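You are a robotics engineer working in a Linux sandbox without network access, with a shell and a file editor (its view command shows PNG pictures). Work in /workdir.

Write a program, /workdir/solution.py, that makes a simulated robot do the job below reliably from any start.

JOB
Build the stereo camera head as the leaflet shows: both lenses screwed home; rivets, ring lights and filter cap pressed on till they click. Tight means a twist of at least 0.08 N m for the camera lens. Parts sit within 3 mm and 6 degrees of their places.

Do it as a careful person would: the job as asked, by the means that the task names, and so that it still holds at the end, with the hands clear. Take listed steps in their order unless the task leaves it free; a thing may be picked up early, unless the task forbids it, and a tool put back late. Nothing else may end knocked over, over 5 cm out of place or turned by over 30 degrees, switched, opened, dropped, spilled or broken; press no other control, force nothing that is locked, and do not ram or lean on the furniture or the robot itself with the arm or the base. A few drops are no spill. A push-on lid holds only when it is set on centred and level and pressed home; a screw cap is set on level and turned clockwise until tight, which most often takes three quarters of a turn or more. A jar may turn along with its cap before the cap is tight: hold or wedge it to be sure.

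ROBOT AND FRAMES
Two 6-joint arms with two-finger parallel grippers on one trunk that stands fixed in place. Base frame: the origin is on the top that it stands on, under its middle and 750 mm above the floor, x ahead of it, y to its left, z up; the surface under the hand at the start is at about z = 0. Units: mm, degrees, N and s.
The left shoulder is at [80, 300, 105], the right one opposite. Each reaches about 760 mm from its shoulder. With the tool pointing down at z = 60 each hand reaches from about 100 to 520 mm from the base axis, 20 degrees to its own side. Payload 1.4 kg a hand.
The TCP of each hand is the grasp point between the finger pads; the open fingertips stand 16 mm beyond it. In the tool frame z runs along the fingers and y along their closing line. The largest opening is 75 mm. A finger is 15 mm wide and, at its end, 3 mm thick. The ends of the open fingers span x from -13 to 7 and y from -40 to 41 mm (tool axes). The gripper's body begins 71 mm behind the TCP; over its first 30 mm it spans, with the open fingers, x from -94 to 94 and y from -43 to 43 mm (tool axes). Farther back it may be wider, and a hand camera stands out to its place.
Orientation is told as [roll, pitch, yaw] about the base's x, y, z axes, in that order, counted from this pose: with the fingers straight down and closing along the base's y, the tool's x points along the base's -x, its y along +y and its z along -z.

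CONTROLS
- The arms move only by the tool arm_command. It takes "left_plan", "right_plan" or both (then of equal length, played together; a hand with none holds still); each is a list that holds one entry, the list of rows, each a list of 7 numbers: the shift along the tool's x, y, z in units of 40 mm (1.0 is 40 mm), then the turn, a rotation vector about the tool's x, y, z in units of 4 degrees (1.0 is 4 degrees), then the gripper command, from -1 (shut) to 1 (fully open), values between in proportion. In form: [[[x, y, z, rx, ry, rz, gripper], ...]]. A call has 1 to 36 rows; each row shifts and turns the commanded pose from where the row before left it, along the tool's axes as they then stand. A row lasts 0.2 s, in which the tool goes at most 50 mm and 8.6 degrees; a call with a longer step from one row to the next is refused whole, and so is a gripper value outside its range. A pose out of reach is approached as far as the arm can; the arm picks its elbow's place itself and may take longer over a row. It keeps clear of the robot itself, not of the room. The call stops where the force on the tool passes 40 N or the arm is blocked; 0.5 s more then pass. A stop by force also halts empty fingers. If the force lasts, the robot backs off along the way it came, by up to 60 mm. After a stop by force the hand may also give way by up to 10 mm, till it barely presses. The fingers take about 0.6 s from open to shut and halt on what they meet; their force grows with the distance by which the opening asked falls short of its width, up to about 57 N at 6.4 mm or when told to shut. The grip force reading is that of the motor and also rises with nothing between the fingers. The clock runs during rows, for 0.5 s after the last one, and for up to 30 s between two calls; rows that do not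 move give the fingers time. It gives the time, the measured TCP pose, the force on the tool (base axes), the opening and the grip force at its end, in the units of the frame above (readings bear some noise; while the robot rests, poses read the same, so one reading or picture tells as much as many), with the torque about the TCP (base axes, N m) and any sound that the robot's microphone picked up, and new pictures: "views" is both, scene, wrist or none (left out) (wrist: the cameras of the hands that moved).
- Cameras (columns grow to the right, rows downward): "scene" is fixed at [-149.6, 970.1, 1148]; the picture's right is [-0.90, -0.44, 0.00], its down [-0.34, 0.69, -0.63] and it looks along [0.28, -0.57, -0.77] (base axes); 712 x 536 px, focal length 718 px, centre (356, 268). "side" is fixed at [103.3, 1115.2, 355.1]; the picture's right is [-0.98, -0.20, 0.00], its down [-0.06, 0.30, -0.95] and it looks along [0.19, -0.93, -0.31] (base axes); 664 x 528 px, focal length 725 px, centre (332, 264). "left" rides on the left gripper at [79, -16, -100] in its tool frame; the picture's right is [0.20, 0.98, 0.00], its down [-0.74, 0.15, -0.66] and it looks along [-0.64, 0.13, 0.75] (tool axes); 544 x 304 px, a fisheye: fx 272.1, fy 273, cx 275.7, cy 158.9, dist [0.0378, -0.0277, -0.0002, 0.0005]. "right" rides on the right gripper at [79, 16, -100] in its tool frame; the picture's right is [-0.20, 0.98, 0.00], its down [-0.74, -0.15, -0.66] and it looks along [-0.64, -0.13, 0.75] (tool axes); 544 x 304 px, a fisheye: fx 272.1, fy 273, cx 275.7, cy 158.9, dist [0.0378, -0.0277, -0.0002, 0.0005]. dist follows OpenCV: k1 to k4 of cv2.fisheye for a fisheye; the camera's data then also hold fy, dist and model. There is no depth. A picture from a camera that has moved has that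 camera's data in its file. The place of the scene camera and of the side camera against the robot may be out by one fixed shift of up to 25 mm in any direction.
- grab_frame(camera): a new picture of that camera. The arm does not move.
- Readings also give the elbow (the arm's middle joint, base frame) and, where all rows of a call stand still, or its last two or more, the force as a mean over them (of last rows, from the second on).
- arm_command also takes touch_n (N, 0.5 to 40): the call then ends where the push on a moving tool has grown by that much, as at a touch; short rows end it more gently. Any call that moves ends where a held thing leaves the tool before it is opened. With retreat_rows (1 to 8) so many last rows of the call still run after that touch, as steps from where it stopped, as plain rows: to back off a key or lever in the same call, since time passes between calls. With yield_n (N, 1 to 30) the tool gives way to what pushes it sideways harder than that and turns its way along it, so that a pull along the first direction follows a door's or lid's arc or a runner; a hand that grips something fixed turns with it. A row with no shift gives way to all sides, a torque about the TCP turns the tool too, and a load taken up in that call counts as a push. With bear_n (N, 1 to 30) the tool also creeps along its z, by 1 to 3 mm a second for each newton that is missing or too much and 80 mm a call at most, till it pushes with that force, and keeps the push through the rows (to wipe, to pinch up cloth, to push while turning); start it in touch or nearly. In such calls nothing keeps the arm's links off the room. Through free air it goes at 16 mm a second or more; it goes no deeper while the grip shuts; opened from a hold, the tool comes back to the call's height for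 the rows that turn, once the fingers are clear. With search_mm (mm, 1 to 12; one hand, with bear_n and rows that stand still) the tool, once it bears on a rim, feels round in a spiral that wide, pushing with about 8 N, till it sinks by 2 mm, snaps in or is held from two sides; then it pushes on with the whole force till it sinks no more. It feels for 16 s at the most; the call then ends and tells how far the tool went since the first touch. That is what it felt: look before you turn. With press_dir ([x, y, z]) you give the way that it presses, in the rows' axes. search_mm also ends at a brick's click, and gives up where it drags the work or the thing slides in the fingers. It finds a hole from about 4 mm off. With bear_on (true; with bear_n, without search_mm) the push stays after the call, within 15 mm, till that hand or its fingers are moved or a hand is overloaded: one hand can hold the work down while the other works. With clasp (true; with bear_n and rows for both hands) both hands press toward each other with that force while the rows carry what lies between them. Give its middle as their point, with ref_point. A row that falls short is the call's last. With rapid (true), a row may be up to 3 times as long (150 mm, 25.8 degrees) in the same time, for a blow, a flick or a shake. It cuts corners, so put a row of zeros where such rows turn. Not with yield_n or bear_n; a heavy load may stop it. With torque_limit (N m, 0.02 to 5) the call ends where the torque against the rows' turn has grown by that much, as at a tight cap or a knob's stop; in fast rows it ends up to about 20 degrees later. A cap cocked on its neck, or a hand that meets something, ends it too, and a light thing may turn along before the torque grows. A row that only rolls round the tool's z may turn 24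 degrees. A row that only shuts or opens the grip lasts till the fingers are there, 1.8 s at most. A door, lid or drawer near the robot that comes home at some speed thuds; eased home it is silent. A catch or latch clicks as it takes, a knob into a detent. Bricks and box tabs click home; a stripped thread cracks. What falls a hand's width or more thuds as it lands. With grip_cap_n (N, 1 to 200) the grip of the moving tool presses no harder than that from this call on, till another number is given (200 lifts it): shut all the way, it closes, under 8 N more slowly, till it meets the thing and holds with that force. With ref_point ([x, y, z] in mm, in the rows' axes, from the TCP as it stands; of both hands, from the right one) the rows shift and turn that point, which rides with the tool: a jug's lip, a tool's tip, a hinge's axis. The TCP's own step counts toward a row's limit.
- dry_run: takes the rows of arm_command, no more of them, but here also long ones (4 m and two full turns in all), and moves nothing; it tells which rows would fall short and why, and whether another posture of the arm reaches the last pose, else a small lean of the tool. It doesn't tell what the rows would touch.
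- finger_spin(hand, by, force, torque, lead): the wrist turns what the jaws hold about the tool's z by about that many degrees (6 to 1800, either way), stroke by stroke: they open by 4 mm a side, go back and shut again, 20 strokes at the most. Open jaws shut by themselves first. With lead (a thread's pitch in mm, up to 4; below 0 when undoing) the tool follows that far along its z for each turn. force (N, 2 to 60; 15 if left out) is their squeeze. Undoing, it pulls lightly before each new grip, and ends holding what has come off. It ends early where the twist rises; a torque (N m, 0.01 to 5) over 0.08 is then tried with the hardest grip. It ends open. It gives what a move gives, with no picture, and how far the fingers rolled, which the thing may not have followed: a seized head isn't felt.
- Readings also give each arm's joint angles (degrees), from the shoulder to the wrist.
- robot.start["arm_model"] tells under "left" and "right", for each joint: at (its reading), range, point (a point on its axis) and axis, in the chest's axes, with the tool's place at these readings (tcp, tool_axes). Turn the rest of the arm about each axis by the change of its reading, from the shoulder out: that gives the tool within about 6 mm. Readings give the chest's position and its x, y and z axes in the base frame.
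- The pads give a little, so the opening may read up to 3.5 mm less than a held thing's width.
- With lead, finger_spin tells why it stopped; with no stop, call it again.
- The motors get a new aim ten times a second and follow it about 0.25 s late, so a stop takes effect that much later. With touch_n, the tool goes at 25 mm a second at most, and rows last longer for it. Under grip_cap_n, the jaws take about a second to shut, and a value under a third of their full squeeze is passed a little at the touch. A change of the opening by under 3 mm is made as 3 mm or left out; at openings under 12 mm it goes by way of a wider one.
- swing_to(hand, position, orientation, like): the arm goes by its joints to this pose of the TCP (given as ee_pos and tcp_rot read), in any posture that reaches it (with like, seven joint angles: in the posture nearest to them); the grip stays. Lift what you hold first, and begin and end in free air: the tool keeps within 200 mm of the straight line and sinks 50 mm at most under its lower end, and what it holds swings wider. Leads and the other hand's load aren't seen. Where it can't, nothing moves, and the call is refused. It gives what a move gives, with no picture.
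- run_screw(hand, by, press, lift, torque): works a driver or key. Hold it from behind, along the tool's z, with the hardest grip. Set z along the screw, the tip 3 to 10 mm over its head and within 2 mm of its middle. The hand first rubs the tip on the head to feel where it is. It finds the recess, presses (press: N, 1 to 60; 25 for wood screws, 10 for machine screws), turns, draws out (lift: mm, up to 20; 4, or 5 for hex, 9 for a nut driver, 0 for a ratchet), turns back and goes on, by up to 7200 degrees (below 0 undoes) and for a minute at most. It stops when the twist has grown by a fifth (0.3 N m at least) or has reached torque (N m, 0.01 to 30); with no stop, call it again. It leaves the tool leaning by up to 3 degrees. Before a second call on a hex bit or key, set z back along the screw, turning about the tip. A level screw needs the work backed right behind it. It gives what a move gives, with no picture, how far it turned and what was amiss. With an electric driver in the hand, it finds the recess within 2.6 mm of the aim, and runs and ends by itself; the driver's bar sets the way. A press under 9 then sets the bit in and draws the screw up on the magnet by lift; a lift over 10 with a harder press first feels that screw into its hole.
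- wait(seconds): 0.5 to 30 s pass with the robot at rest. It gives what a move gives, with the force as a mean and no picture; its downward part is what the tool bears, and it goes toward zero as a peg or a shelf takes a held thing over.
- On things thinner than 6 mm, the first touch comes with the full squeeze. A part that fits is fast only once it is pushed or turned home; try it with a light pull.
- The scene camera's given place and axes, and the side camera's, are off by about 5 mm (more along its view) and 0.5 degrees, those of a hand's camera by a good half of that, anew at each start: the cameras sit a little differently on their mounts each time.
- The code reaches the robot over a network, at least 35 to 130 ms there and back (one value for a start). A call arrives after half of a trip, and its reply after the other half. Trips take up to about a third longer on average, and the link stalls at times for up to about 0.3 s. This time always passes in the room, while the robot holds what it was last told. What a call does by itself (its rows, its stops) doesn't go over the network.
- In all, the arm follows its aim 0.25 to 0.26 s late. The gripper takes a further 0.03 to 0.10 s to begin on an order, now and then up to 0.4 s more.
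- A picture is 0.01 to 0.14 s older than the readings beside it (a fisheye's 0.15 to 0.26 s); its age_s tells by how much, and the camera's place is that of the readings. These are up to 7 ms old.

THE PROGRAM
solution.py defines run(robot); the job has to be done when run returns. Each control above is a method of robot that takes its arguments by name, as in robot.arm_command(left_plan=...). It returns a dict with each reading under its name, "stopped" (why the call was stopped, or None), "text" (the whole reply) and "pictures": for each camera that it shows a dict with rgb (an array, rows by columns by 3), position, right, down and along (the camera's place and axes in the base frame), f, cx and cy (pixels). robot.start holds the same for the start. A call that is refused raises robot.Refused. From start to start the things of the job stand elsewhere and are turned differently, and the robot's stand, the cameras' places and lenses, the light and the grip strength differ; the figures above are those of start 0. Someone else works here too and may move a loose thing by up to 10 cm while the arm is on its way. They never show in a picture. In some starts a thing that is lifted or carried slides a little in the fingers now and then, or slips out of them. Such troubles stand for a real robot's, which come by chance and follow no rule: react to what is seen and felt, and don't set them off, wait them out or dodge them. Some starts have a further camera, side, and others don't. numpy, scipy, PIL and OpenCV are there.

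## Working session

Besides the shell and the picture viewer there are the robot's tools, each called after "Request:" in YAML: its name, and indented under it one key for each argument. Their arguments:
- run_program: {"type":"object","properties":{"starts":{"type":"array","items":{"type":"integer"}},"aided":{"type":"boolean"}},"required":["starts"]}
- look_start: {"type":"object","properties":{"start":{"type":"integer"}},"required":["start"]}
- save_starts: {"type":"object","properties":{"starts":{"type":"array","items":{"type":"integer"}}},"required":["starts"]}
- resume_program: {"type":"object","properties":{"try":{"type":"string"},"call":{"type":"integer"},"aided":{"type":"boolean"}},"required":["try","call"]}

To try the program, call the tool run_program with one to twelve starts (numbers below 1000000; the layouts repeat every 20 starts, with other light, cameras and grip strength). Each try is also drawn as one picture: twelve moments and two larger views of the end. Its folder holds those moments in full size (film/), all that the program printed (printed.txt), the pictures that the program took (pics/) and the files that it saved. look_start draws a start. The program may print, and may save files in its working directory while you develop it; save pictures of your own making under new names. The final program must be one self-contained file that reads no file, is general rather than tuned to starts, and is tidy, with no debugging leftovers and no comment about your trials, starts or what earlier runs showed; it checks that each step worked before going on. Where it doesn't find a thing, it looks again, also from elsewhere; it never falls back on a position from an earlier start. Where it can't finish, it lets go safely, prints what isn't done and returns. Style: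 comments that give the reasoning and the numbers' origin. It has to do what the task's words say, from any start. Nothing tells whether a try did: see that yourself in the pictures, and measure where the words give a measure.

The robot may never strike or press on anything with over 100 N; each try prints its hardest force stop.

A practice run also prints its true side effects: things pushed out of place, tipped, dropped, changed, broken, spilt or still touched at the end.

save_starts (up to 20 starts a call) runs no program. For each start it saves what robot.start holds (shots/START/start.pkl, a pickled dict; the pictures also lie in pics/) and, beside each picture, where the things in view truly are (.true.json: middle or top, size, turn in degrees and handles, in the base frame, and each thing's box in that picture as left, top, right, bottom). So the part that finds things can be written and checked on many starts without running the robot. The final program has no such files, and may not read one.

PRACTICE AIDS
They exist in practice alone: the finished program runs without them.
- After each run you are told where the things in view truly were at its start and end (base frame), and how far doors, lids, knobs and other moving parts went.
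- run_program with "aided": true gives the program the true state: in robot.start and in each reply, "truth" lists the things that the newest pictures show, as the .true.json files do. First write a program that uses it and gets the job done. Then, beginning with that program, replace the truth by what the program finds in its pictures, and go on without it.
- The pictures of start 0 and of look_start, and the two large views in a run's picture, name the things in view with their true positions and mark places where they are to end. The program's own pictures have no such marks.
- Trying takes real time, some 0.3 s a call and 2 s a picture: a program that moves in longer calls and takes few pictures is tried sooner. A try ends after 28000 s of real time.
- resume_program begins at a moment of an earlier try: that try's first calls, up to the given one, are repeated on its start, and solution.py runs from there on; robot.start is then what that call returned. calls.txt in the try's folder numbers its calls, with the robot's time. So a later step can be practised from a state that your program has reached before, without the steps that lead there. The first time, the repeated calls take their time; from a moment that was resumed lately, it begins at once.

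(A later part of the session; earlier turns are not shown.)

Request:
run_program:
  starts: [41,49,30,31,32,33,34,35,36,37,38,39]

```text
start 41: the program ran to its end; ended at 1221 s after 707 calls; force stops 0; side effects: none; picture: runs/024_start41/film.png
truly, at the start (base frame, mm): camera housing middle [278.0, 71.0, 21.0], turned 62.0 degrees; dot projector middle [186.0, 538.0, 25.0], turned -86.0 degrees; face plate middle [319.0, 447.0, 28.0], turned -91.0 degrees; sensor board middle [250.0, 520.0, 18.0], turned -86.0 degrees; lens mount middle [191.0, 474.0, 17.0], turned -86.0 degrees; sensor board middle [257.0, 430.0, 20.0], turned -86.0 degrees; lens mount middle [196.0, 408.0, 17.0], turned -86.0 degrees; push rivet middle [218.0, -145.0, 21.0], turned -90.0 degrees; push rivet middle [218.0, -195.0, 21.0], turned -90.0 degrees; push rivet middle [218.0, -245.0, 21.0], turned -90.0 degrees; push rivet middle [218.0, -295.0, 21.0], turned -90.0 degrees; camera lens middle [300.0, -160.0, 22.0], turned -90.0 degrees; camera lens middle [300.0, -226.0, 22.0], turned -90.0 degrees; ring light middle [366.0, -172.0, 10.0], turned -90.0 degrees; ring light middle [366.0, -268.0, 10.0], turned -90.0 degrees; filter cap middle [300.0, -288.0, 12.0], turned -90.0 degrees
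truly, at the end (base frame, mm): camera housing middle [224.0, -26.0, 21.0], turned 3.0 degrees; dot projector middle [224.0, -26.0, 39.0], turned 93.0 degrees; face plate middle [224.0, -26.0, 52.0], turned -177.0 degrees; sensor board middle [274.0, -24.0, 28.0], turned -178.0 degrees; lens mount middle [274.0, -24.0, 42.0], turned -179.0 degrees; sensor board middle [175.0, -28.0, 28.0], turned -179.0 degrees; lens mount middle [174.0, -28.0, 42.0], turned -179.0 degrees; push rivet middle [132.0, 2.0, 44.0], turned -56.0 degrees; push rivet middle [316.0, -54.0, 44.0], turned -72.0 degrees; push rivet middle [135.0, -63.0, 44.0], turned 14.0 degrees; push rivet middle [313.0, 10.0, 44.0], turned -56.0 degrees; camera lens middle [174.0, -28.0, 65.0], turned -60.0 degrees; camera lens middle [274.0, -24.0, 65.0], turned -61.0 degrees; ring light middle [175.0, -28.0, 52.0], turned -89.0 degrees; ring light middle [274.0, -23.0, 52.0], turned -119.0 degrees; filter cap middle [224.0, -26.0, 54.0], turned -29.0 degrees
ALL DONE

start 49: the program ran to its end; ended at 965 s after 607 calls; force stops 0; side effects: none; picture: runs/024_start49/film.png
truly, at the start (base frame, mm): camera housing middle [244.0, 55.0, 21.0], turned -117.0 degrees; dot projector middle [233.0, 433.0, 25.0], turned -86.0 degrees; face plate middle [396.0, 405.0, 28.0], turned 97.0 degrees; sensor board middle [297.0, 415.0, 18.0], turned -86.0 degrees; lens mount middle [238.0, 370.0, 17.0], turned -86.0 degrees; sensor board middle [304.0, 325.0, 18.0], turned -86.0 degrees; lens mount middle [243.0, 304.0, 17.0], turned -86.0 degrees; push rivet middle [265.0, -255.0, 21.0], turned -90.0 degrees; push rivet middle [265.0, -305.0, 21.0], turned -90.0 degrees; push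 rivet middle [265.0, -355.0, 21.0], turned -90.0 degrees; push rivet middle [265.0, -405.0, 21.0], turned -90.0 degrees; camera lens middle [347.0, -270.0, 22.0], turned -90.0 degrees; camera lens middle [347.0, -336.0, 22.0], turned -90.0 degrees; ring light middle [413.0, -282.0, 10.0], turned -90.0 degrees; ring light middle [413.0, -378.0, 10.0], turned -90.0 degrees; filter cap middle [347.0, -398.0, 12.0], turned -90.0 degrees
truly, at the end (base frame, mm): camera housing middle [167.0, -20.0, 21.0], turned -102.0 degrees; dot projector middle [167.0, -20.0, 39.0], turned 168.0 degrees; face plate middle [166.0, -20.0, 52.0], turned -102.0 degrees; sensor board middle [178.0, 29.0, 28.0], turned -102.0 degrees; lens mount middle [177.0, 29.0, 42.0], turned -102.0 degrees; sensor board middle [156.0, -69.0, 28.0], turned -102.0 degrees; lens mount middle [156.0, -69.0, 42.0], turned -102.0 degrees; push rivet middle [154.0, 75.0, 44.0], turned -26.0 degrees; push rivet middle [180.0, -116.0, 44.0], turned -27.0 degrees; push rivet middle [218.0, 61.0, 44.0], turned -29.0 degrees; push rivet middle [116.0, -102.0, 44.0], turned -4.0 degrees; camera lens middle [347.0, -270.0, 22.0], turned -90.0 degrees; camera lens middle [347.0, -336.0, 22.0], turned -90.0 degrees; ring light middle [413.0, -282.0, 10.0], turned -90.0 degrees; ring light middle [413.0, -378.0, 10.0], turned -90.0 degrees; filter cap middle [347.0, -398.0, 12.0], turned -90.0 degrees
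Giving up: the rivet doesn't sit right
Not done: rivet, lens, lens, filter cap, ring light, ring light

start 30: the program ran to its end; ended at 1389 s after 816 calls; force stops 0; side effects: head pin1 is still touched; picture: runs/024_start30/film.png
truly, at the start (base frame, mm): camera housing middle [267.0, 105.0, 21.0], turned -31.0 degrees; dot projector middle [235.0, 503.0, 25.0], turned -83.0 degrees; face plate middle [395.0, 454.0, 28.0], turned -83.0 degrees; sensor board middle [300.0, 488.0, 18.0], turned -83.0 degrees; lens mount middle [243.0, 440.0, 17.0], turned -83.0 degrees; sensor board middle [311.0, 399.0, 18.0], turned -83.0 degrees; lens mount middle [251.0, 374.0, 17.0], turned -83.0 degrees; push rivet middle [260.0, -182.0, 21.0], turned -90.0 degrees; push rivet middle [260.0, -232.0, 21.0], turned -90.0 degrees; push rivet middle [260.0, -282.0, 21.0], turned -90.0 degrees; push rivet middle [260.0, -332.0, 21.0], turned -90.0 degrees; camera lens middle [342.0, -197.0, 22.0], turned -90.0 degrees; camera lens middle [342.0, -263.0, 22.0], turned -90.0 degrees; ring light middle [408.0, -209.0, 10.0], turned -90.0 degrees; ring light middle [408.0, -305.0, 10.0], turned -90.0 degrees; filter cap middle [342.0, -325.0, 12.0], turned -90.0 degrees
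truly, at the end (base frame, mm): camera housing middle [216.0, -55.0, 21.0], turned 32.0 degrees; dot projector middle [215.0, -55.0, 39.0], turned 122.0 degrees; face plate middle [215.0, -55.0, 52.0], turned 33.0 degrees; sensor board middle [173.0, -82.0, 28.0], turned -148.0 degrees; lens mount middle [173.0, -81.0, 42.0], turned -148.0 degrees; sensor board middle [258.0, -29.0, 27.0], turned -148.0 degrees; lens mount middle [257.0, -28.0, 42.0], turned -148.0 degrees; push rivet middle [156.0, -130.0, 44.0], turned -70.0 degrees; push rivet middle [235.0, -436.0, 109.0], turned -139.0 degrees; push rivet middle [251.0, 56.0, 68.0], turned -74.0 degrees; push rivet middle [234.0, 10.0, 78.0], turned -74.0 degrees; camera lens middle [355.0, 105.0, 43.0], turned -109.0 degrees; camera lens middle [423.0, 28.0, 37.0], turned 102.0 degrees; ring light middle [429.0, 77.0, 21.0], turned -110.0 degrees; ring light middle [396.0, -15.0, 40.0], turned -110.0 degrees; filter cap middle [333.0, -11.0, 53.0], turned -100.0 degrees
Giving up: the right arm fell short
While clearing up: the right arm can't reach [ 294. -217.  108.]
While clearing up: the right arm can't reach [ 294. -217.  108.]
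Not done: rivet, rivet, rivet, lens, lens, filter cap, ring light, ring light

start 31: the program ran to its end; ended at 1222 s after 693 calls; force stops 0; side effects: none; picture: runs/024_start31/film.png
truly, at the start (base frame, mm): camera housing middle [278.0, 126.0, 21.0], turned -42.0 degrees; dot projector middle [239.0, 565.0, 25.0], turned -91.0 degrees; face plate middle [344.0, 409.0, 25.0], turned -100.0 degrees; sensor board middle [301.0, 541.0, 18.0], turned -91.0 degrees; lens mount middle [239.0, 501.0, 17.0], turned -91.0 degrees; sensor board middle [300.0, 451.0, 19.0], turned -91.0 degrees; lens mount middle [238.0, 435.0, 17.0], turned -91.0 degrees; push rivet middle [260.0, -140.0, 21.0], turned -87.0 degrees; push rivet middle [262.0, -190.0, 21.0], turned -87.0 degrees; push rivet middle [265.0, -240.0, 21.0], turned -87.0 degrees; push rivet middle [268.0, -290.0, 21.0], turned -87.0 degrees; camera lens middle [343.0, -151.0, 22.0], turned -87.0 degrees; camera lens middle [346.0, -217.0, 22.0], turned -87.0 degrees; ring light middle [409.0, -159.0, 10.0], turned -87.0 degrees; ring light middle [414.0, -255.0, 10.0], turned -87.0 degrees; filter cap middle [349.0, -279.0, 12.0], turned -87.0 degrees
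truly, at the end (base frame, mm): camera housing middle [164.0, -18.0, 21.0], turned -102.0 degrees; dot projector middle [165.0, -18.0, 39.0], turned 78.0 degrees; face plate middle [164.0, -18.0, 52.0], turned 78.0 degrees; sensor board middle [154.0, -67.0, 28.0], turned -103.0 degrees; lens mount middle [154.0, -67.0, 42.0], turned -104.0 degrees; sensor board middle [175.0, 31.0, 28.0], turned -100.0 degrees; lens mount middle [175.0, 31.0, 42.0], turned -103.0 degrees; push rivet middle [151.0, 77.0, 44.0], turned -7.0 degrees; push rivet middle [177.0, -113.0, 44.0], turned -51.0 degrees; push rivet middle [215.0, 64.0, 44.0], turned -82.0 degrees; push rivet middle [113.0, -100.0, 44.0], turned -7.0 degrees; camera lens middle [175.0, 31.0, 65.0], turned -100.0 degrees; camera lens middle [154.0, -67.0, 65.0], turned -102.0 degrees; ring light middle [175.0, 31.0, 52.0], turned -99.0 degrees; ring light middle [154.0, -66.0, 52.0], turned -99.0 degrees; filter cap middle [165.0, -18.0, 54.0], turned -23.0 degrees
ALL DONE

start 32: the program ran to its end; ended at 1251 s after 718 calls; force stops 0; side effects: none; picture: runs/024_start32/film.png
truly, at the start (base frame, mm): camera housing middle [226.0, 144.0, 21.0], turned 20.0 degrees; dot projector middle [242.0, 591.0, 25.0], turned -89.0 degrees; face plate middle [405.0, 563.0, 27.0], turned -109.0 degrees; sensor board middle [304.0, 568.0, 18.0], turned -89.0 degrees; lens mount middle [243.0, 527.0, 17.0], turned -89.0 degrees; sensor board middle [305.0, 478.0, 18.0], turned -89.0 degrees; lens mount middle [243.0, 461.0, 17.0], turned -89.0 degrees; push rivet middle [271.0, -113.0, 21.0], turned -91.0 degrees; push rivet middle [270.0, -163.0, 21.0], turned -91.0 degrees; push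 rivet middle [268.0, -213.0, 21.0], turned -91.0 degrees; push rivet middle [267.0, -263.0, 21.0], turned -91.0 degrees; camera lens middle [353.0, -130.0, 22.0], turned -91.0 degrees; camera lens middle [351.0, -196.0, 22.0], turned -91.0 degrees; ring light middle [418.0, -144.0, 10.0], turned -91.0 degrees; ring light middle [416.0, -240.0, 10.0], turned -91.0 degrees; filter cap middle [349.0, -258.0, 12.0], turned -91.0 degrees
truly, at the end (base frame, mm): camera housing middle [171.0, -24.0, 21.0], turned 80.0 degrees; dot projector middle [171.0, -24.0, 39.0], turned 80.0 degrees; face plate middle [171.0, -24.0, 52.0], turned 81.0 degrees; sensor board middle [179.0, 26.0, 28.0], turned -102.0 degrees; lens mount middle [179.0, 26.0, 42.0], turned -102.0 degrees; sensor board middle [162.0, -73.0, 28.0], turned -101.0 degrees; lens mount middle [163.0, -73.0, 42.0], turned -102.0 degrees; push rivet middle [124.0, -107.0, 44.0], turned -57.0 degrees; push rivet middle [218.0, 60.0, 44.0], turned -86.0 degrees; push rivet middle [188.0, -118.0, 44.0], turned -55.0 degrees; push rivet middle [154.0, 71.0, 44.0], turned -41.0 degrees; camera lens middle [163.0, -73.0, 65.0], turned -103.0 degrees; camera lens middle [179.0, 26.0, 65.0], turned -102.0 degrees; ring light middle [163.0, -73.0, 52.0], turned -104.0 degrees; ring light middle [179.0, 26.0, 52.0], turned -100.0 degrees; filter cap middle [171.0, -24.0, 54.0], turned -102.0 degrees
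ALL DONE

start 33: the program ran to its end; ended at 1566 s after 850 calls; force stops 0; side effects: none; picture: runs/024_start33/film.png
truly, at the start (base frame, mm): camera housing middle [306.0, 136.0, 21.0], turned 133.0 degrees; dot projector middle [244.0, 588.0, 25.0], turned -89.0 degrees; face plate middle [397.0, 522.0, 28.0], turned -89.0 degrees; sensor board middle [306.0, 566.0, 18.0], turned -89.0 degrees; lens mount middle [245.0, 524.0, 17.0], turned -89.0 degrees; sensor board middle [308.0, 476.0, 18.0], turned -89.0 degrees; lens mount middle [246.0, 458.0, 17.0], turned -89.0 degrees; push rivet middle [266.0, -169.0, 21.0], turned -91.0 degrees; push rivet middle [265.0, -219.0, 21.0], turned -91.0 degrees; push rivet middle [264.0, -269.0, 21.0], turned -91.0 degrees; push rivet middle [264.0, -319.0, 21.0], turned -91.0 degrees; camera lens middle [348.0, -186.0, 22.0], turned -91.0 degrees; camera lens middle [347.0, -252.0, 22.0], turned -91.0 degrees; ring light middle [413.0, -198.0, 10.0], turned -91.0 degrees; ring light middle [412.0, -294.0, 10.0], turned -91.0 degrees; filter cap middle [346.0, -314.0, 12.0], turned -91.0 degrees
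truly, at the end (base frame, mm): camera housing middle [220.0, -57.0, 21.0], turned -152.0 degrees; dot projector middle [219.0, -57.0, 39.0], turned 118.0 degrees; face plate middle [220.0, -56.0, 52.0], turned 28.0 degrees; sensor board middle [177.0, -80.0, 28.0], turned -153.0 degrees; lens mount middle [176.0, -80.0, 42.0], turned -153.0 degrees; sensor board middle [264.0, -33.0, 28.0], turned -154.0 degrees; lens mount middle [264.0, -33.0, 42.0], turned -154.0 degrees; push rivet middle [315.0, -43.0, 44.0], turned -74.0 degrees; push rivet middle [125.0, -71.0, 44.0], turned -31.0 degrees; push rivet middle [285.0, 14.0, 44.0], turned -33.0 degrees; push rivet middle [155.0, -128.0, 44.0], turned -33.0 degrees; camera lens middle [264.0, -33.0, 65.0], turned -125.0 degrees; camera lens middle [176.0, -80.0, 65.0], turned -109.0 degrees; ring light middle [264.0, -33.0, 52.0], turned -124.0 degrees; ring light middle [176.0, -80.0, 52.0], turned -33.0 degrees; filter cap middle [219.0, -57.0, 54.0], turned -3.0 degrees
ALL DONE

start 34: the program ran to its end; ended at 1614 s after 913 calls; force stops 0; side effects: none; picture: runs/024_start34/film.png
truly, at the start (base frame, mm): camera housing middle [228.0, 288.0, 21.0], turned -110.0 degrees; dot projector middle [245.0, 658.0, 25.0], turned -90.0 degrees; face plate middle [332.0, 512.0, 27.0], turned -92.0 degrees; sensor board middle [307.0, 635.0, 18.0], turned -90.0 degrees; lens mount middle [245.0, 594.0, 17.0], turned -90.0 degrees; sensor board middle [307.0, 545.0, 19.0], turned -90.0 degrees; lens mount middle [245.0, 528.0, 17.0], turned -90.0 degrees; push rivet middle [267.0, -54.0, 21.0], turned -88.0 degrees; push rivet middle [269.0, -104.0, 21.0], turned -88.0 degrees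; push rivet middle [271.0, -154.0, 21.0], turned -88.0 degrees; push rivet middle [273.0, -204.0, 21.0], turned -88.0 degrees; camera lens middle [350.0, -65.0, 22.0], turned -88.0 degrees; camera lens middle [352.0, -131.0, 22.0], turned -88.0 degrees; ring light middle [416.0, -75.0, 10.0], turned -88.0 degrees; ring light middle [420.0, -171.0, 10.0], turned -88.0 degrees; filter cap middle [355.0, -193.0, 12.0], turned -88.0 degrees
truly, at the end (base frame, mm): camera housing middle [202.0, 80.0, 21.0], turned 163.0 degrees; dot projector middle [202.0, 80.0, 39.0], turned 163.0 degrees; face plate middle [202.0, 79.0, 52.0], turned 163.0 degrees; sensor board middle [250.0, 65.0, 28.0], turned 164.0 degrees; lens mount middle [250.0, 65.0, 42.0], turned 161.0 degrees; sensor board middle [155.0, 95.0, 28.0], turned 162.0 degrees; lens mount middle [155.0, 94.0, 42.0], turned 162.0 degrees; push rivet middle [106.0, 76.0, 44.0], turned -28.0 degrees; push rivet middle [298.0, 84.0, 44.0], turned 16.0 degrees; push rivet middle [279.0, 22.0, 44.0], turned -74.0 degrees; push rivet middle [125.0, 138.0, 44.0], turned -69.0 degrees; camera lens middle [250.0, 65.0, 65.0], turned -111.0 degrees; camera lens middle [155.0, 94.0, 65.0], turned -75.0 degrees; ring light middle [250.0, 64.0, 52.0], turned -173.0 degrees; ring light middle [155.0, 94.0, 52.0], turned -46.0 degrees; filter cap middle [202.0, 80.0, 54.0], turned -93.0 degrees
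ALL DONE

start 35: the program ran to its end; ended at 1390 s after 773 calls; force stops 0; side effects: none; picture: runs/024_start35/film.png
truly, at the start (base frame, mm): camera housing middle [220.0, 179.0, 21.0], turned 100.0 degrees; dot projector middle [235.0, 630.0, 25.0], turned -90.0 degrees; face plate middle [409.0, 544.0, 28.0], turned -79.0 degrees; sensor board middle [297.0, 608.0, 18.0], turned -90.0 degrees; lens mount middle [235.0, 566.0, 17.0], turned -90.0 degrees; sensor board middle [298.0, 518.0, 18.0], turned -90.0 degrees; lens mount middle [236.0, 500.0, 17.0], turned -90.0 degrees; push rivet middle [263.0, -92.0, 21.0], turned -91.0 degrees; push rivet middle [262.0, -142.0, 21.0], turned -91.0 degrees; push rivet middle [261.0, -192.0, 21.0], turned -91.0 degrees; push rivet middle [260.0, -242.0, 21.0], turned -91.0 degrees; camera lens middle [345.0, -108.0, 22.0], turned -91.0 degrees; camera lens middle [344.0, -174.0, 22.0], turned -91.0 degrees; ring light middle [411.0, -122.0, 10.0], turned -91.0 degrees; ring light middle [409.0, -218.0, 10.0], turned -91.0 degrees; filter cap middle [342.0, -236.0, 12.0], turned -91.0 degrees
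truly, at the end (base frame, mm): camera housing middle [167.0, -20.0, 21.0], turned 71.0 degrees; dot projector middle [167.0, -20.0, 39.0], turned 72.0 degrees; face plate middle [406.0, 551.0, 28.0], turned -78.0 degrees; sensor board middle [151.0, -68.0, 28.0], turned -107.0 degrees; lens mount middle [151.0, -67.0, 42.0], turned -109.0 degrees; sensor board middle [183.0, 27.0, 28.0], turned -108.0 degrees; lens mount middle [183.0, 28.0, 42.0], turned -109.0 degrees; push rivet middle [267.0, -289.0, 21.0], turned -105.0 degrees; push rivet middle [255.0, -337.0, 21.0], turned -105.0 degrees; push rivet middle [242.0, -386.0, 21.0], turned -105.0 degrees; push rivet middle [230.0, -434.0, 21.0], turned -104.0 degrees; camera lens middle [326.0, -387.0, 22.0], turned -104.0 degrees; ring light middle [403.0, -350.0, 10.0], turned -103.0 degrees; ring light middle [381.0, -443.0, 10.0], turned -103.0 degrees; filter cap middle [311.0, -447.0, 12.0], turned -104.0 degrees; lens tray middle [316.0, -379.0, 11.0], turned -104.0 degrees
Giving up: the face plate has slid in the fingers
Not done: face plate, rivet, rivet, rivet, rivet, lens, lens, filter cap, ring light, ring light

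start 36: the program ran to its end; ended at 1329 s after 746 calls; force stops 0; side effects: none; picture: runs/024_start36/film.png
truly, at the start (base frame, mm): camera housing middle [324.0, 115.0, 21.0], turned 142.0 degrees; dot projector middle [237.0, 519.0, 25.0], turned -90.0 degrees; face plate middle [369.0, 523.0, 27.0], turned -135.0 degrees; sensor board middle [299.0, 497.0, 18.0], turned -90.0 degrees; lens mount middle [237.0, 455.0, 17.0], turned -90.0 degrees; sensor board middle [299.0, 407.0, 18.0], turned -90.0 degrees; lens mount middle [237.0, 389.0, 17.0], turned -90.0 degrees; push rivet middle [276.0, -204.0, 21.0], turned -93.0 degrees; push rivet middle [273.0, -254.0, 21.0], turned -93.0 degrees; push rivet middle [271.0, -304.0, 21.0], turned -93.0 degrees; push rivet middle [268.0, -354.0, 21.0], turned -93.0 degrees; camera lens middle [357.0, -224.0, 22.0], turned -93.0 degrees; camera lens middle [354.0, -290.0, 22.0], turned -93.0 degrees; ring light middle [423.0, -240.0, 10.0], turned -93.0 degrees; ring light middle [417.0, -336.0, 10.0], turned -93.0 degrees; filter cap middle [350.0, -352.0, 12.0], turned -93.0 degrees
truly, at the end (base frame, mm): camera housing middle [237.0, -56.0, 21.0], turned -158.0 degrees; dot projector middle [237.0, -56.0, 39.0], turned 112.0 degrees; face plate middle [238.0, -56.0, 52.0], turned -158.0 degrees; lens mount middle [191.0, -75.0, 42.0], turned -158.0 degrees; sensor board middle [191.0, -75.0, 28.0], turned -159.0 degrees; lens mount middle [284.0, -37.0, 42.0], turned -158.0 degrees; push rivet middle [333.0, -51.0, 44.0], turned -40.0 degrees; push rivet middle [141.0, -61.0, 44.0], turned -40.0 degrees; push rivet middle [309.0, 9.0, 44.0], turned -42.0 degrees; push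 rivet middle [166.0, -121.0, 44.0], turned -11.0 degrees; camera lens middle [284.0, -37.0, 65.0], turned -129.0 degrees; camera lens middle [191.0, -75.0, 65.0], turned -27.0 degrees; ring light middle [284.0, -36.0, 52.0], turned -116.0 degrees; ring light middle [191.0, -75.0, 52.0], turned 50.0 degrees; filter cap middle [237.0, -56.0, 54.0], turned 24.0 degrees; sensor tray middle [327.0, 452.0, 9.0], turned -90.0 degrees
ALL DONE

start 37: the program ran to its end; ended at 1308 s after 738 calls; force stops 0; side effects: none; picture: runs/024_start37/film.png
truly, at the start (base frame, mm): camera housing middle [227.0, 214.0, 21.0], turned 67.0 degrees; dot projector middle [244.0, 594.0, 25.0], turned -92.0 degrees; face plate middle [343.0, 605.0, 26.0], turned 79.0 degrees; sensor board middle [305.0, 570.0, 19.0], turned -92.0 degrees; lens mount middle [242.0, 530.0, 17.0], turned -92.0 degrees; sensor board middle [303.0, 480.0, 18.0], turned -92.0 degrees; lens mount middle [240.0, 464.0, 17.0], turned -92.0 degrees; push rivet middle [262.0, -101.0, 21.0], turned -86.0 degrees; push rivet middle [265.0, -151.0, 21.0], turned -86.0 degrees; push rivet middle [269.0, -200.0, 21.0], turned -86.0 degrees; push rivet middle [273.0, -250.0, 21.0], turned -86.0 degrees; camera lens middle [345.0, -109.0, 22.0], turned -86.0 degrees; camera lens middle [350.0, -175.0, 22.0], turned -86.0 degrees; ring light middle [411.0, -116.0, 10.0], turned -86.0 degrees; ring light middle [419.0, -212.0, 10.0], turned -86.0 degrees; filter cap middle [354.0, -237.0, 12.0], turned -86.0 degrees
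truly, at the end (base frame, mm): camera housing middle [172.0, -21.0, 21.0], turned 67.0 degrees; dot projector middle [172.0, -21.0, 39.0], turned 67.0 degrees; face plate middle [172.0, -20.0, 52.0], turned -113.0 degrees; sensor board middle [153.0, -67.0, 28.0], turned -113.0 degrees; lens mount middle [191.0, 25.0, 42.0], turned -113.0 degrees; sensor board middle [191.0, 25.0, 28.0], turned -115.0 degrees; lens mount middle [152.0, -67.0, 42.0], turned -115.0 degrees; push rivet middle [177.0, 75.0, 44.0], turned -1.0 degrees; push rivet middle [167.0, -117.0, 44.0], turned -61.0 degrees; push rivet middle [237.0, 50.0, 44.0], turned -90.0 degrees; push rivet middle [107.0, -92.0, 44.0], turned -31.0 degrees; camera lens middle [191.0, 25.0, 65.0], turned -93.0 degrees; camera lens middle [152.0, -67.0, 65.0], turned -95.0 degrees; ring light middle [152.0, -66.0, 52.0], turned -91.0 degrees; ring light middle [191.0, 26.0, 52.0], turned -91.0 degrees; filter cap middle [172.0, -21.0, 54.0], turned -91.0 degrees
ALL DONE

start 38: the program ran to its end; ended at 1215 s after 694 calls; force stops 0; side effects: none; picture: runs/024_start38/film.png
truly, at the start (base frame, mm): camera housing middle [234.0, 87.0, 21.0], turned 89.0 degrees; dot projector middle [242.0, 525.0, 25.0], turned -89.0 degrees; face plate middle [354.0, 382.0, 27.0], turned -76.0 degrees; sensor board middle [304.0, 503.0, 18.0], turned -89.0 degrees; lens mount middle [242.0, 461.0, 17.0], turned -89.0 degrees; sensor board middle [305.0, 413.0, 19.0], turned -89.0 degrees; lens mount middle [243.0, 395.0, 17.0], turned -89.0 degrees; push rivet middle [264.0, -221.0, 21.0], turned -86.0 degrees; push rivet middle [268.0, -270.0, 21.0], turned -86.0 degrees; push rivet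 middle [272.0, -320.0, 21.0], turned -86.0 degrees; push rivet middle [275.0, -370.0, 21.0], turned -86.0 degrees; camera lens middle [347.0, -229.0, 22.0], turned -86.0 degrees; camera lens middle [352.0, -295.0, 22.0], turned -86.0 degrees; ring light middle [414.0, -236.0, 10.0], turned -86.0 degrees; ring light middle [421.0, -332.0, 10.0], turned -86.0 degrees; filter cap middle [357.0, -357.0, 12.0], turned -86.0 degrees
truly, at the end (base frame, mm): camera housing middle [181.0, -26.0, 21.0], turned 74.0 degrees; dot projector middle [181.0, -26.0, 39.0], turned 74.0 degrees; face plate middle [180.0, -26.0, 52.0], turned 74.0 degrees; sensor board middle [195.0, 22.0, 28.0], turned -107.0 degrees; lens mount middle [195.0, 22.0, 42.0], turned -107.0 degrees; sensor board middle [167.0, -74.0, 28.0], turned -106.0 degrees; lens mount middle [167.0, -74.0, 42.0], turned -108.0 degrees; push rivet middle [174.0, 70.0, 44.0], turned -26.0 degrees; push rivet middle [187.0, -122.0, 44.0], turned -24.0 degrees; push rivet middle [237.0, 52.0, 44.0], turned -24.0 degrees; push rivet middle [124.0, -104.0, 44.0], turned 6.0 degrees; camera lens middle [195.0, 22.0, 65.0], turned -102.0 degrees; camera lens middle [167.0, -74.0, 65.0], turned -13.0 degrees; ring light middle [194.0, 22.0, 52.0], turned -101.0 degrees; ring light middle [166.0, -74.0, 52.0], turned 79.0 degrees; filter cap middle [181.0, -26.0, 54.0], turned 48.0 degrees
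ALL DONE

start 39: the program ran to its end; ended at 1317 s after 768 calls; force stops 0; side effects: none; picture: runs/024_start39/film.png
truly, at the start (base frame, mm): camera housing middle [246.0, 139.0, 21.0], turned -109.0 degrees; dot projector middle [232.0, 593.0, 25.0], turned -80.0 degrees; face plate middle [331.0, 532.0, 29.0], turned -85.0 degrees; sensor board middle [297.0, 581.0, 18.0], turned -80.0 degrees; lens mount middle [243.0, 530.0, 17.0], turned -80.0 degrees; sensor board middle [312.0, 493.0, 18.0], turned -80.0 degrees; lens mount middle [254.0, 465.0, 17.0], turned -80.0 degrees; push rivet middle [259.0, -125.0, 21.0], turned -85.0 degrees; push rivet middle [263.0, -175.0, 21.0], turned -85.0 degrees; push rivet middle [267.0, -224.0, 21.0], turned -85.0 degrees; push rivet middle [272.0, -274.0, 21.0], turned -85.0 degrees; camera lens middle [342.0, -133.0, 22.0], turned -85.0 degrees; camera lens middle [347.0, -198.0, 22.0], turned -85.0 degrees; ring light middle [408.0, -139.0, 10.0], turned -85.0 degrees; ring light middle [417.0, -234.0, 10.0], turned -85.0 degrees; filter cap middle [353.0, -260.0, 12.0], turned -85.0 degrees
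truly, at the end (base frame, mm): camera housing middle [162.0, -17.0, 21.0], turned -109.0 degrees; dot projector middle [162.0, -17.0, 39.0], turned 71.0 degrees; face plate middle [163.0, -16.0, 52.0], turned 71.0 degrees; sensor board middle [179.0, 31.0, 28.0], turned -109.0 degrees; lens mount middle [179.0, 31.0, 42.0], turned -111.0 degrees; sensor board middle [146.0, -64.0, 28.0], turned -109.0 degrees; lens mount middle [146.0, -64.0, 42.0], turned -111.0 degrees; push rivet middle [161.0, 79.0, 44.0], turned 16.0 degrees; push rivet middle [163.0, -113.0, 44.0], turned -58.0 degrees; push rivet middle [222.0, 58.0, 44.0], turned -102.0 degrees; push rivet middle [102.0, -91.0, 44.0], turned -11.0 degrees; camera lens middle [179.0, 31.0, 65.0], turned -91.0 degrees; camera lens middle [146.0, -64.0, 65.0], turned -107.0 degrees; ring light middle [179.0, 31.0, 52.0], turned -89.0 degrees; ring light middle [146.0, -63.0, 52.0], turned -104.0 degrees; filter cap middle [162.0, -17.0, 54.0], turned -89.0 degrees
ALL DONE
```

```bash
cd /workdir; for s in 41 49 30 31 32 33 34 35 36 37 38 39; do echo "== $s"; grep -E 'SETBACK|LOST|CONFIRM|lookout|!!' runs/024_start$s/log.txt | grep -v -E 'heard: snap$|head pan, tilt: \[[-0-9., ]*\]$' | cut -c1-210 | head -30; done
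```

```text
== 41
== 49
 519   840   !! arm_command  heard: pop
 522   843 SETBACK the rivet doesn't sit right
 541   868 SETBACK the rivet doesn't sit right
 564   903 SETBACK the rivet doesn't sit right
 584   930 SETBACK the rivet doesn't sit right
 603   956 SETBACK the rivet doesn't sit right
== 30
  29    41 LOST sensor board [283.29 492.47  15.57]
 337   538 SETBACK the rivet doesn't sit right
 375   597 SETBACK the right arm can't reach [280.  28.  80.]
 379   605 LOST housing [214.62 -53.05   1.2 ]
 379   605 SETBACK the housing isn't where it was
 526   847 LOST housing [214.68 -49.76  -0.07]
 526   847 SETBACK the housing isn't where it was
 753  1265 SETBACK the right arm fell short
 812  1381 SETBACK the right arm fell short
== 31
== 32
 211   333 SETBACK the fingers don't get round the lens mount
 215   341 LOST lens mount [230.52 461.34   3.95]
 215   341 SETBACK the lens mount isn't where it was
 222   350 CONFIRM lens mount True
 380   626   !! arm_command  heard: pop
== 33
 208   347 SETBACK the fingers don't get round the lens mount
 212   355 LOST lens mount [234.32 463.33   4.12]
 212   355 SETBACK the lens mount isn't where it was
 219   366 CONFIRM lens mount True
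== 34
 132   205 CONFIRM sensor board True
 521   875 SETBACK the rivet won't go in
 551   925 SETBACK the rivet doesn't sit right
 573   964 LOST lens [346.7  -69.24   5.19]
 573   964 SETBACK the lens isn't where it was
 577   970 LOST lens [ 346.89 -135.62    5.55]
 586   984 CONFIRM lens True
 672  1168 CONFIRM lens True
 779  1391 LOST filter cap [ 335.1  -158.3     4.02]
 779  1391 SETBACK the filter cap isn't where it was
 792  1410 CONFIRM filter cap True
 864  1527 CONFIRM ring light False
 870  1534 CONFIRM ring light True
== 35
 447   779 SETBACK the face plate won't go in
 582  1034 SETBACK the face plate won't go in
 640  1149 SETBACK the face plate has slid in the fingers
 756  1357 SETBACK the face plate won't go in
 769  1382 SETBACK the face plate has slid in the fingers
== 36
  87   134 LOST housing [310.96 116.84  -0.26]
  87   134 SETBACK the housing isn't where it was
 270   440 SETBACK the dot projector has slid in the fingers
 366   592   !! arm_command  heard: pop
 654  1168 SETBACK the filter cap doesn't sit right
== 37
 700  1239 CONFIRM ring light True
== 38
== 39
 134   211 CONFIRM sensor board True
 278   440   !! arm_command stopped in row 5 (left hand): the held thing left the tool; the commanded pose is now the measured one stopped in row 5 (left hand): the held thing left the tool; the commanded pose 
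 278   440 SETBACK the left arm was stopped: stopped in row 5 (left hand): the held thing left the tool; the commanded pose is now the measured one
 278   440 LOST face plate [262.44 199.01  91.42]
 391   621 SETBACK the rivet doesn't sit right
 407   645   !! arm_command  heard: pop
 410   648 SETBACK the rivet doesn't sit right
 427   674   !! arm_command  heard: pop
 430   677 SETBACK the rivet doesn't sit right
 440   690   !! arm_command  heard: pop
```

```bash
cd /workdir && grep -v -E ' share |head pan, tilt: \[[-0-9., ]*\]$' runs/024_start49/log.txt | awk '$1>=470' | cut -c1-170 | head -120
```

```text
 470   761 sunk 36.50 [ 0.3   0.19 11.31  0.65 -0.04 -0.26] level 41.12 [1.52, 2.37, 3.69]
 471   763 wiggle 0 [-1.77 -1.61 11.54  0.69  0.52 -0.38] [0.65, -0.2, 0.17]
 472   764 wiggle 1 [ 4.32  0.61 10.84  1.42 -0.18 -0.87] [-1.56, 0.08, 0.97]
 473   766 wiggle 2 [-0.78  0.75 10.64  1.59  1.01 -0.83] [1.23, 0.44, 0.98]
 474   768 wiggle 3 [ 3.59 -0.83  8.25  1.41  0.59 -1.2 ] [-1.0, 2.81, 1.7]
 476   771 sunk 30.30 [ 0.13  0.43  0.64  0.24  0.13 -0.15] level 30.44 [-1.32, -2.17, 0.39]
 477   771 seen [ 0.72 -0.58  1.   -0.14  0.21 -0.36]
 478   773 bear 8 [ 1.07 -0.77 -0.48 -0.3  -0.06  0.06] [-0.43, -0.82, 8.52]
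 479   775   !! arm_command  heard: snap
 479   775 bear 12 [ 1.12 -0.56 -1.39 -0.04 -0.36  0.07] [-0.85, -0.15, 13.31]
 483   779 PLACED rivet True [-0.39 -0.18 -0.05 -0.06 -0.2   0.  ] 29.75
 483   779 STATE before 9 wall 2495.45 cpu 44.39
 483   779 grasp rivet 3.79 0 -20.00 0.16
 491   792 at grasp [0.2  0.59 1.15 0.02 0.19 0.11]
 492   794 gripped 13.40 60.10
 494   795 in hand [-0.1  -0.08 34.35] 1.53
 494   795 seat cost 1.31 73.40
 497   802 STATE over 9 wall 2553.36 cpu 45.43
 501   810 hover 0.41 [-0.17  0.01  1.65 -0.32 -0.3   0.55]
 502   812 dipped [-1.29 -1.18 -0.91 -1.01  0.15  0.35] [0.18, -0.5, 5.84]
 505   817 hover 0.39 [ 0.53  0.49  2.28 -0.13  0.2  -0.04]
 506   820 dipped [-0.82 -1.   -4.43 -1.69  0.86 -0.45] [0.18, 0.02, 3.54]
 507   821 sunk 36.50 [-0.44 -1.06 11.49  0.19  0.18 -0.45] level 41.28 [-0.04, 1.48, 5.2]
 508   823 wiggle 0 [ 0.95  1.7  11.22  0.94 -0.09 -0.55] [-0.63, -1.03, 1.67]
 509   824 wiggle 1 [-1.   -1.84 10.69  0.69  0.11 -0.45] [0.87, 2.31, 1.8]
 510   826 wiggle 2 [ 2.53  0.48  8.64  1.62 -0.87 -0.64] [-2.07, -0.18, -0.17]
 512   829 sunk 30.30 [-0.37 -0.08  1.08  0.31 -0.07 -0.14] level 30.87 [-0.14, -0.86, 2.59]
 513   829 seen [ 0.19 -0.51  0.95  0.44  0.01 -0.41]
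 514   831 bear 8 [ 0.59 -0.65  0.2  -0.32 -0.35  0.32] [-0.2, -1.29, 7.87]
 515   833 bear 12 [ 0.79 -0.59 -0.11 -0.16 -0.19  0.11] [-0.06, -0.18, 10.39]
 516   835 bear 16 [ 0.79 -0.5  -0.51 -0.16 -0.19  0.01] [-0.36, -0.47, 16.97]
 517   836 bear 20 [ 1.04 -0.52 -0.81 -0.2  -0.29  0.01] [-0.68, -0.25, 18.36]
 518   838   !! arm_command  heard: snap
 518   838 bear 24 [ 0.94 -0.52 -1.01 -0.2  -0.29  0.01] [-0.1, -0.04, 22.87]
 519   840   !! arm_command  heard: pop
 522   843 PLACED rivet True [-0.08 -0.03 -0.03  0.04 -0.13  0.  ] 29.77
 522   843 SETBACK the rivet doesn't sit right
 523   844 grasp rivet 1.33 0 73.36 0.87
 530   851 at grasp [ 0.28 -0.    0.5   0.07  0.07 -0.11]
 531   853 gripped 13.40 59.60
 532   855 bear 8 [-0.   -0.41 -0.59  0.   -0.06  0.  ] [-0.24, -1.1, 8.74]
 533   857 bear 12 [ 0.09 -0.41 -0.79  0.   -0.07 -0.1 ] [-0.28, -0.42, 11.32]
 534   859 bear 16 [-0.27 -0.42 -1.77 -0.38  0.07 -0.1 ] [-0.29, -0.2, 14.59]
 535   860 bear 20 [ 0.02 -0.42 -1.87 -0.38  0.07 -0.1 ] [-0.26, 0.55, 19.16]
 536   862 bear 24 [-0.11 -0.44 -2.19  0.   -0.07 -0.1 ] [-0.3, 0.88, 24.11]
 537   864 bear 28 [-0.6  -1.82 -3.25 -0.31 -0.06  0.  ] [-0.13, 0.62, 26.95]
 539   867   !! arm_command  heard: snap
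 541   868 PLACED rivet True [-1.14  0.22  1.61 -0.09 -0.51  0.01] 31.41
 541   868 SETBACK the rivet doesn't sit right
 542   870 grasp rivet 1.35 0 73.33 0.68
 550   880 at grasp [-0.4   1.58 -1.12  0.14  0.34  0.08]
 553   886 at grasp [-0.4  -0.13 -1.06  0.25 -0.09 -0.22]
 554   888 gripped 13.40 60.10
 555   889 bear 8 [-0.29 -1.3   0.75 -0.03  0.19 -0.1 ] [-1.41, -2.11, 6.11]
 556   891 bear 12 [-0.26 -1.27  0.66 -0.16  0.13 -0.1 ] [-0.99, -2.1, 9.75]
 557   893 bear 16 [-0.42 -1.23  0.47 -0.28  0.07  0.  ] [-0.27, -2.12, 14.56]
 558   895 bear 20 [-0.34 -1.25  0.19 -0.69  0.11 -0.1 ] [-0.24, -1.52, 17.81]
 559   896 bear 24 [-0.3  -1.25  0.18 -0.51  0.04  0.  ] [0.44, 1.08, 20.43]
 560   898 bear 28 [-1.12 -3.12 -1.29 -0.38  0.1   0.1 ] [1.4, 1.18, 24.59]
 564   903 PLACED rivet True [-1.16  0.24  1.61 -0.07 -0.43  0.01] 31.41
 564   903 SETBACK the rivet doesn't sit right
 565   904 grasp rivet 1.36 0 73.25 0.69
 573   914 at grasp [ 0.93 -0.54 -0.21  0.16  0.22 -0.25]
 574   915 gripped 13.20 60.20
 575   917 bear 8 [-0.63 -1.22  0.87 -0.13  0.18 -0.  ] [-0.08, -1.2, 5.6]
 576   919 bear 12 [-0.09 -1.23  0.78 -0.17  0.08 -0.1 ] [-0.77, -1.87, 10.24]
 577   921 bear 16 [-0.17 -1.24  0.58 -0.39  0.05  0.  ] [-0.1, -1.25, 15.73]
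 578   922 bear 20 [-0.57 -1.04  0.48 -0.39  0.05  0.1 ] [-0.18, -1.11, 17.61]
 579   924 bear 24 [-0.17 -1.15  0.28 -0.39  0.05  0.  ] [0.29, 0.43, 22.9]
 580   926 bear 28 [-0.71 -1.07  0.29 -0.42 -0.05  0.  ] [-0.03, 0.11, 24.76]
 584   930 PLACED rivet True [-1.19  0.32  1.66 -0.11 -0.47  0.01] 31.46
 584   930 SETBACK the rivet doesn't sit right
 585   932 grasp rivet 1.38 0 73.21 0.66
 592   939 at grasp [-0.08  0.27 -0.48 -0.22  0.32 -0.06]
 593   941 gripped 13.40 59.80
 594   943 bear 8 [-0.41 -1.71  1.05 -0.05 -0.   -0.1 ] [-1.71, -1.61, 5.83]
 595   944 bear 12 [-0.56 -1.71  0.78 -0.64  0.11  0.  ] [-1.54, -1.05, 10.64]
 596   946 bear 16 [-0.64 -1.56  0.67 -0.55  0.07  0.  ] [0.11, 0.2, 15.9]
 597   948 bear 20 [-0.61 -1.27  0.46 -0.36  0.    0.  ] [-0.73, 0.73, 20.05]
 598   950 bear 24 [-0.64 -1.25  0.26 -0.3  -0.13  0.1 ] [0.31, 1.41, 22.12]
 599   951 bear 28 [-0.46 -1.6  -0.23 -0.4  -0.09  0.11] [-0.43, -0.27, 24.37]
 603   956 PLACED rivet True [-1.16  0.24  1.65 -0.14 -0.55  0.01] 31.45
 603   956 SETBACK the rivet doesn't sit right
 603   956 Traceback (most recent call last):
  File "solution.py", line 2018, in run
    job.prepare(); job.assemble(); log('ALL DONE'); print('ALL DONE')
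                   ~~~~~~~~~~~~^^
  File "solution.py", line 1927, in assemble
    self.attempt(self.fit, step)
    ~~~~~~~~~~~~^^^^^^^^^^^^^^^^
  File "solution.py", line 1911, in attempt
    return action(*arguments)
  File "solution.py", line 1884, in fit
    self.inspect(arm, step)
    ~~~~~~~~~~~~^^^^^^^^^^^
  File "solution.py", line 2012, in inspect
    try: Job.inspect(s,arm,step)
         ~~~~~~~~~~~^^^^^^^^^^^^
  File "solution.py", line 1852, in inspect
    raise Setback(f"the {step.name} doesn't sit right")
<run_path>.Setback: the rivet doesn't sit right
```

```bash
cd /workdir && grep -v -E ' share |head pan, tilt: \[[-0-9., ]*\]$' runs/024_start30/log.txt | awk '$1>=300' | cut -c1-170 | head -130
```

```text
 307   492 at grasp [-0.58  0.99  0.78  0.41 -0.06 -0.09]
 308   493 gripped 14.20 58.90
 310   495 in hand [ 0.62  0.53 34.59] 1.50
 310   495 seat cost 2.03 57.32
 313   499 STATE over 6 wall 1328.76 cpu 33.37
 317   507 hover 0.16 [ 0.11  0.43  1.37 -0.03  0.    0.04]
 318   510 dipped [-0.37  0.09 -3.15 -1.    0.7   0.14] [-0.32, 0.44, 3.89]
 319   511 sunk 36.50 [-1.09 -0.59 12.78  0.14  0.24  0.23] level 42.57 [0.91, 1.34, 5.58]
 320   513 wiggle 0 [ 2.01  1.41 12.48  0.92 -0.22  0.24] [-1.32, -0.32, 1.58]
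 321   515 wiggle 1 [-0.44 -0.88 12.    0.59  0.51  0.22] [0.9, 0.14, 0.98]
 322   516 wiggle 2 [ 2.77 -0.31 11.07  0.89 -0.09  0.43] [-1.45, 0.65, 0.3]
 323   518 wiggle 3 [ 0.14 -0.01  9.92  1.17  0.81  0.5 ] [0.81, -0.64, 0.48]
 324   519 wiggle 4 [ 2.39 -2.2   8.73  0.81  0.32  0.82] [-1.63, 1.7, 0.63]
 326   522 sunk 30.30 [ 0.52 -0.62  2.14  0.32 -0.03  0.54] level 31.95 [-0.26, -0.61, 5.15]
 327   522 seen [-0.78 -0.15  1.2   0.89 -0.1   0.02]
 328   525 bear 8 [-0.06  0.11  0.78 -0.26  0.35  0.03] [-0.46, -0.71, 7.83]
 329   527 bear 12 [-0.11  0.29  0.6  -0.1   0.24  0.03] [-0.33, 0.39, 10.16]
 330   528 bear 16 [-0.22  0.21  0.13  0.15  0.06  0.13] [-0.23, -0.13, 15.75]
 331   530 bear 20 [ 0.32  0.06 -0.15  0.23  0.01 -0.07] [-0.37, 0.66, 20.35]
 332   532 bear 24 [ 0.41  0.26 -0.05  0.23  0.01 -0.07] [-1.55, 0.05, 23.88]
 333   534 bear 28 [ 0.16  0.45 -1.17  0.01  0.04  0.04] [-1.01, -0.2, 27.36]
 337   538 PLACED rivet True [ 0.94  0.2   1.75 -0.11  0.35  0.  ] 31.55
 337   538 SETBACK the rivet doesn't sit right
 338   540 grasp rivet 2.00 0 57.20 0.63
 345   547 at grasp [-0.57  0.74  0.87  0.22  0.52 -0.48]
 346   549 gripped 13.40 59.10
 347   551 bear 8 [-0.66 -0.41  0.69 -0.2   0.19 -0.3 ] [-0.32, -0.94, 7.69]
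 348   553 bear 12 [-0.37 -0.19  0.29 -0.2   0.19 -0.2 ] [-1.07, -0.82, 10.4]
 349   554   !! arm_command  heard: snap
 349   554 bear 16 [-0.16 -0.23 -0.6  -0.06  0.21 -0.1 ] [-0.37, -0.5, 13.7]
 353   559 PLACED rivet True [ 0.69  0.04 -0.17 -0.04  0.3   0.  ] 29.63
 353   559 STATE before 7 wall 1573.32 cpu 37.10
 353   559 grasp rivet 0.15 0 20.00 0.25
 356   563     stray 0.41 [-2.02  0.44  0.65 -0.8   0.12 -0.34]
 361   571 at grasp [-0.98 -0.08  0.82 -0.01 -0.17  0.09]
 362   573 gripped 13.90 59.10
 364   575 in hand [ 0.36  0.3  34.6 ] 2.23
 364   575 seat cost 2.22 51.93
 367   580 STATE over 7 wall 1669.54 cpu 39.69
 371   589 hover 13.73 [-10.2   -6.4   16.15  -0.52   1.42  -0.03]
 375   597     stray 0.53 [  5.53   6.85   2.01  22.8  -18.7   -2.12]
 375   597 hover 5.23 [ -3.69   0.91  18.2   22.94 -17.04  -1.5 ]
 375   597 SETBACK the right arm can't reach [280.  28.  80.]
 376   599 seat cost 156.77 -37.47
 379   605 LOST housing [214.62 -53.05   1.2 ]
 379   605 SETBACK the housing isn't where it was
 453   729     stray 0.43 [-2.4   2.8  -0.7  -0.6  -0.57  0.16]
 521   835 FOUND housing [214.68 -49.76  -0.07] -144.52 0.02
 521   835 seat cost 172.11 -33.87
 526   847 LOST housing [214.68 -49.76  -0.07]
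 526   847 SETBACK the housing isn't where it was
 530   854     stray 0.49 [  1.02   2.54 -18.75   5.2   -5.99  -0.63]
 668  1081 FOUND housing [215.52 -49.5   -0.04] -144.72 0.03
 668  1081 seat cost 272.31 -51.45
 673  1094 STATE over 7 wall 3423.22 cpu 82.93
 677  1103 hover 4.84 [ 6.49  0.58 18.68  1.36  0.14 -1.33]
 681  1111 hover 4.18 [ 5.82  1.66 15.06  1.4  -0.96 -0.59]
 685  1120 hover 4.54 [ 6.01  2.36 14.09  1.68 -1.26 -0.52]
 686  1122 dipped [ 8.7   3.2  15.15  2.03  1.   -1.75] [0.76, -1.91, 7.28]
 690  1130 hover 5.55 [ 6.76  3.14 14.05  1.64 -1.77 -0.49]
 694  1138 hover 5.06 [ 6.18  2.95 12.77  1.96 -1.89 -0.3 ]
 698  1147 hover 5.44 [ 6.64  3.76 15.3   2.31 -2.01 -0.49]
 699  1149 dipped [ 8.03  4.69 13.67  2.71 -0.22 -1.42] [0.53, -1.63, 6.5]
 703  1157 hover 5.55 [ 6.41  3.84 14.83  2.12 -2.03 -0.29]
 707  1166 hover 5.43 [ 6.31  4.05 16.5   2.79 -2.19 -0.44]
 711  1174 hover 5.72 [ 6.27  4.56 17.31  2.84 -2.3  -0.3 ]
 712  1176 dipped [ 8.1   6.11 15.13  3.64  0.21 -1.49] [0.61, -1.92, 5.83]
 716  1184 hover 6.06 [ 6.12  5.88 15.46  2.7  -2.44 -0.44]
 720  1192 hover 6.38 [ 6.22  6.29 15.88  3.05 -2.37 -0.44]
 724  1201 hover 6.74 [ 6.47  6.71 17.11  2.98 -2.68 -0.38]
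 725  1203 dipped [ 6.66  8.45 15.57  4.   -0.74 -1.23] [0.26, -1.25, 6.17]
 729  1211 hover 7.57 [ 5.74  7.35 19.05  3.96 -2.77 -0.39]
 733  1220 hover 8.02 [ 5.49  7.94 20.16  3.99 -3.12 -0.3 ]
 737  1229 hover 7.63 [ 5.15  7.67 20.59  4.15 -3.42 -0.05]
 738  1232 dipped [ 5.88 10.41 17.02  5.19 -1.13 -1.26] [0.57, -2.51, 7.11]
 742  1240 hover 7.95 [ 5.89  8.59 21.16  4.41 -3.24 -0.25]
 746  1249 hover 8.39 [ 5.85  8.93 21.67  4.37 -3.1  -0.22]
 750  1258 hover 8.47 [ 5.66  9.05 21.38  4.39 -3.4  -0.18]
 751  1260 dipped [ 6.68 11.95 17.73  5.43 -1.27 -1.57] [1.02, -1.65, 6.98]
 753  1265 SETBACK the right arm fell short
 756  1268 seat cost 278.72 -51.59
 759  1270 STATE over 7 wall 4866.03 cpu 93.81
 763  1279 hover 7.43 [ 6.48  6.03 14.49  3.27 -2.25 -0.01]
 767  1287 hover 7.67 [ 7.2   6.13 13.28  3.18 -2.31 -0.15]
 771  1295 hover 7.56 [ 7.19  6.24 14.29  3.37 -2.71 -0.18]
 772  1297 dipped [ 8.86  8.37 15.87  5.04 -0.59 -1.16] [0.15, -1.33, 6.98]
 776  1305 hover 8.80 [ 7.99  6.94 13.96  3.51 -1.93 -0.67]
 780  1314 hover 7.72 [ 6.92  6.54 13.6   3.39 -2.55 -0.27]
 784  1322 hover 8.10 [ 7.56  6.7  14.79  3.48 -2.78 -0.3 ]
 785  1324 dipped [ 9.03  9.05 15.32  4.7  -1.05 -1.28] [0.4, -1.67, 6.81]
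 789  1332 hover 8.22 [ 7.69  6.15 14.09  3.61 -2.86 -0.2 ]
 793  1341 hover 8.31 [ 7.85  6.16 13.87  3.54 -3.08 -0.34]
 797  1349 hover 8.61 [ 8.23  6.04 12.97  3.49 -3.16 -0.48]
 798  1351 dipped [ 9.69  8.75 15.51  5.36 -1.37 -1.67] [0.41, -1.92, 6.89]
 802  1359 hover 7.93 [ 8.11  6.23 14.28  3.3  -3.14 -0.25]
 806  1367 hover 8.21 [ 8.43  6.61 15.3   3.55 -3.6  -0.4 ]
 810  1376 hover 8.13 [ 8.32  6.56 15.35  3.43 -3.6  -0.38]
 811  1378 dipped [ 9.29  8.77 14.86  4.72 -2.22 -1.5 ] [0.02, -1.86, 6.73]
 812  1381 SETBACK the right arm fell short
 812  1381 Traceback (most recent call last):
  File "solution.py", line 2018, in run
    job.prepare(); job.assemble(); log('ALL DONE'); print('ALL DONE')
                   ~~~~~~~~~~~~^^
  File "solution.py", line 1927, in assemble
    self.attempt(self.fit, step)
    ~~~~~~~~~~~~^^^^^^^^^^^^^^^^
  File "solution.py", line 1911, in attempt
    return action(*arguments)
  File "solution.py", line 1876, in fit
    self.insert(arm, step)
    ~~~~~~~~~~~^^^^^^^^^^^
  File "solution.py", line 1768, in insert
    inside = self.enter(arm, step, 0.5 * (k > 1) * turn((0, 0, 144 * k))[:, 0])
  File "solution.py", line 1733, in enter
    arm.settle(goal @ inv(part.local), ends, 0.8 * step.within, 3)
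    ~~~~~~~~~~^^^^^^^^^^^^^^^^^^^^^^^^^^^^^^^^^^^^^^^^^^^^^^^^^^^^
  File "solution.py", line 1070, in settle
    self.play(self.line(self.place(q + back)) + [q + back * (1 - k / 6) ** 2 for k in range(7)])
    ~~~~~~~~~^^^^^^^^^^^^^^^^^^^^^^^^^^^^^^^^^^^^^^^^^^^^^^^^^^^^^^^^^^^^^^^^^^^^^^^^^^^^^^^^^^^
  File "solution.py", line 966, in play
    raise Setback(f"the {self.side} arm fell short")
<run_path>.Setback: the right arm fell short
```

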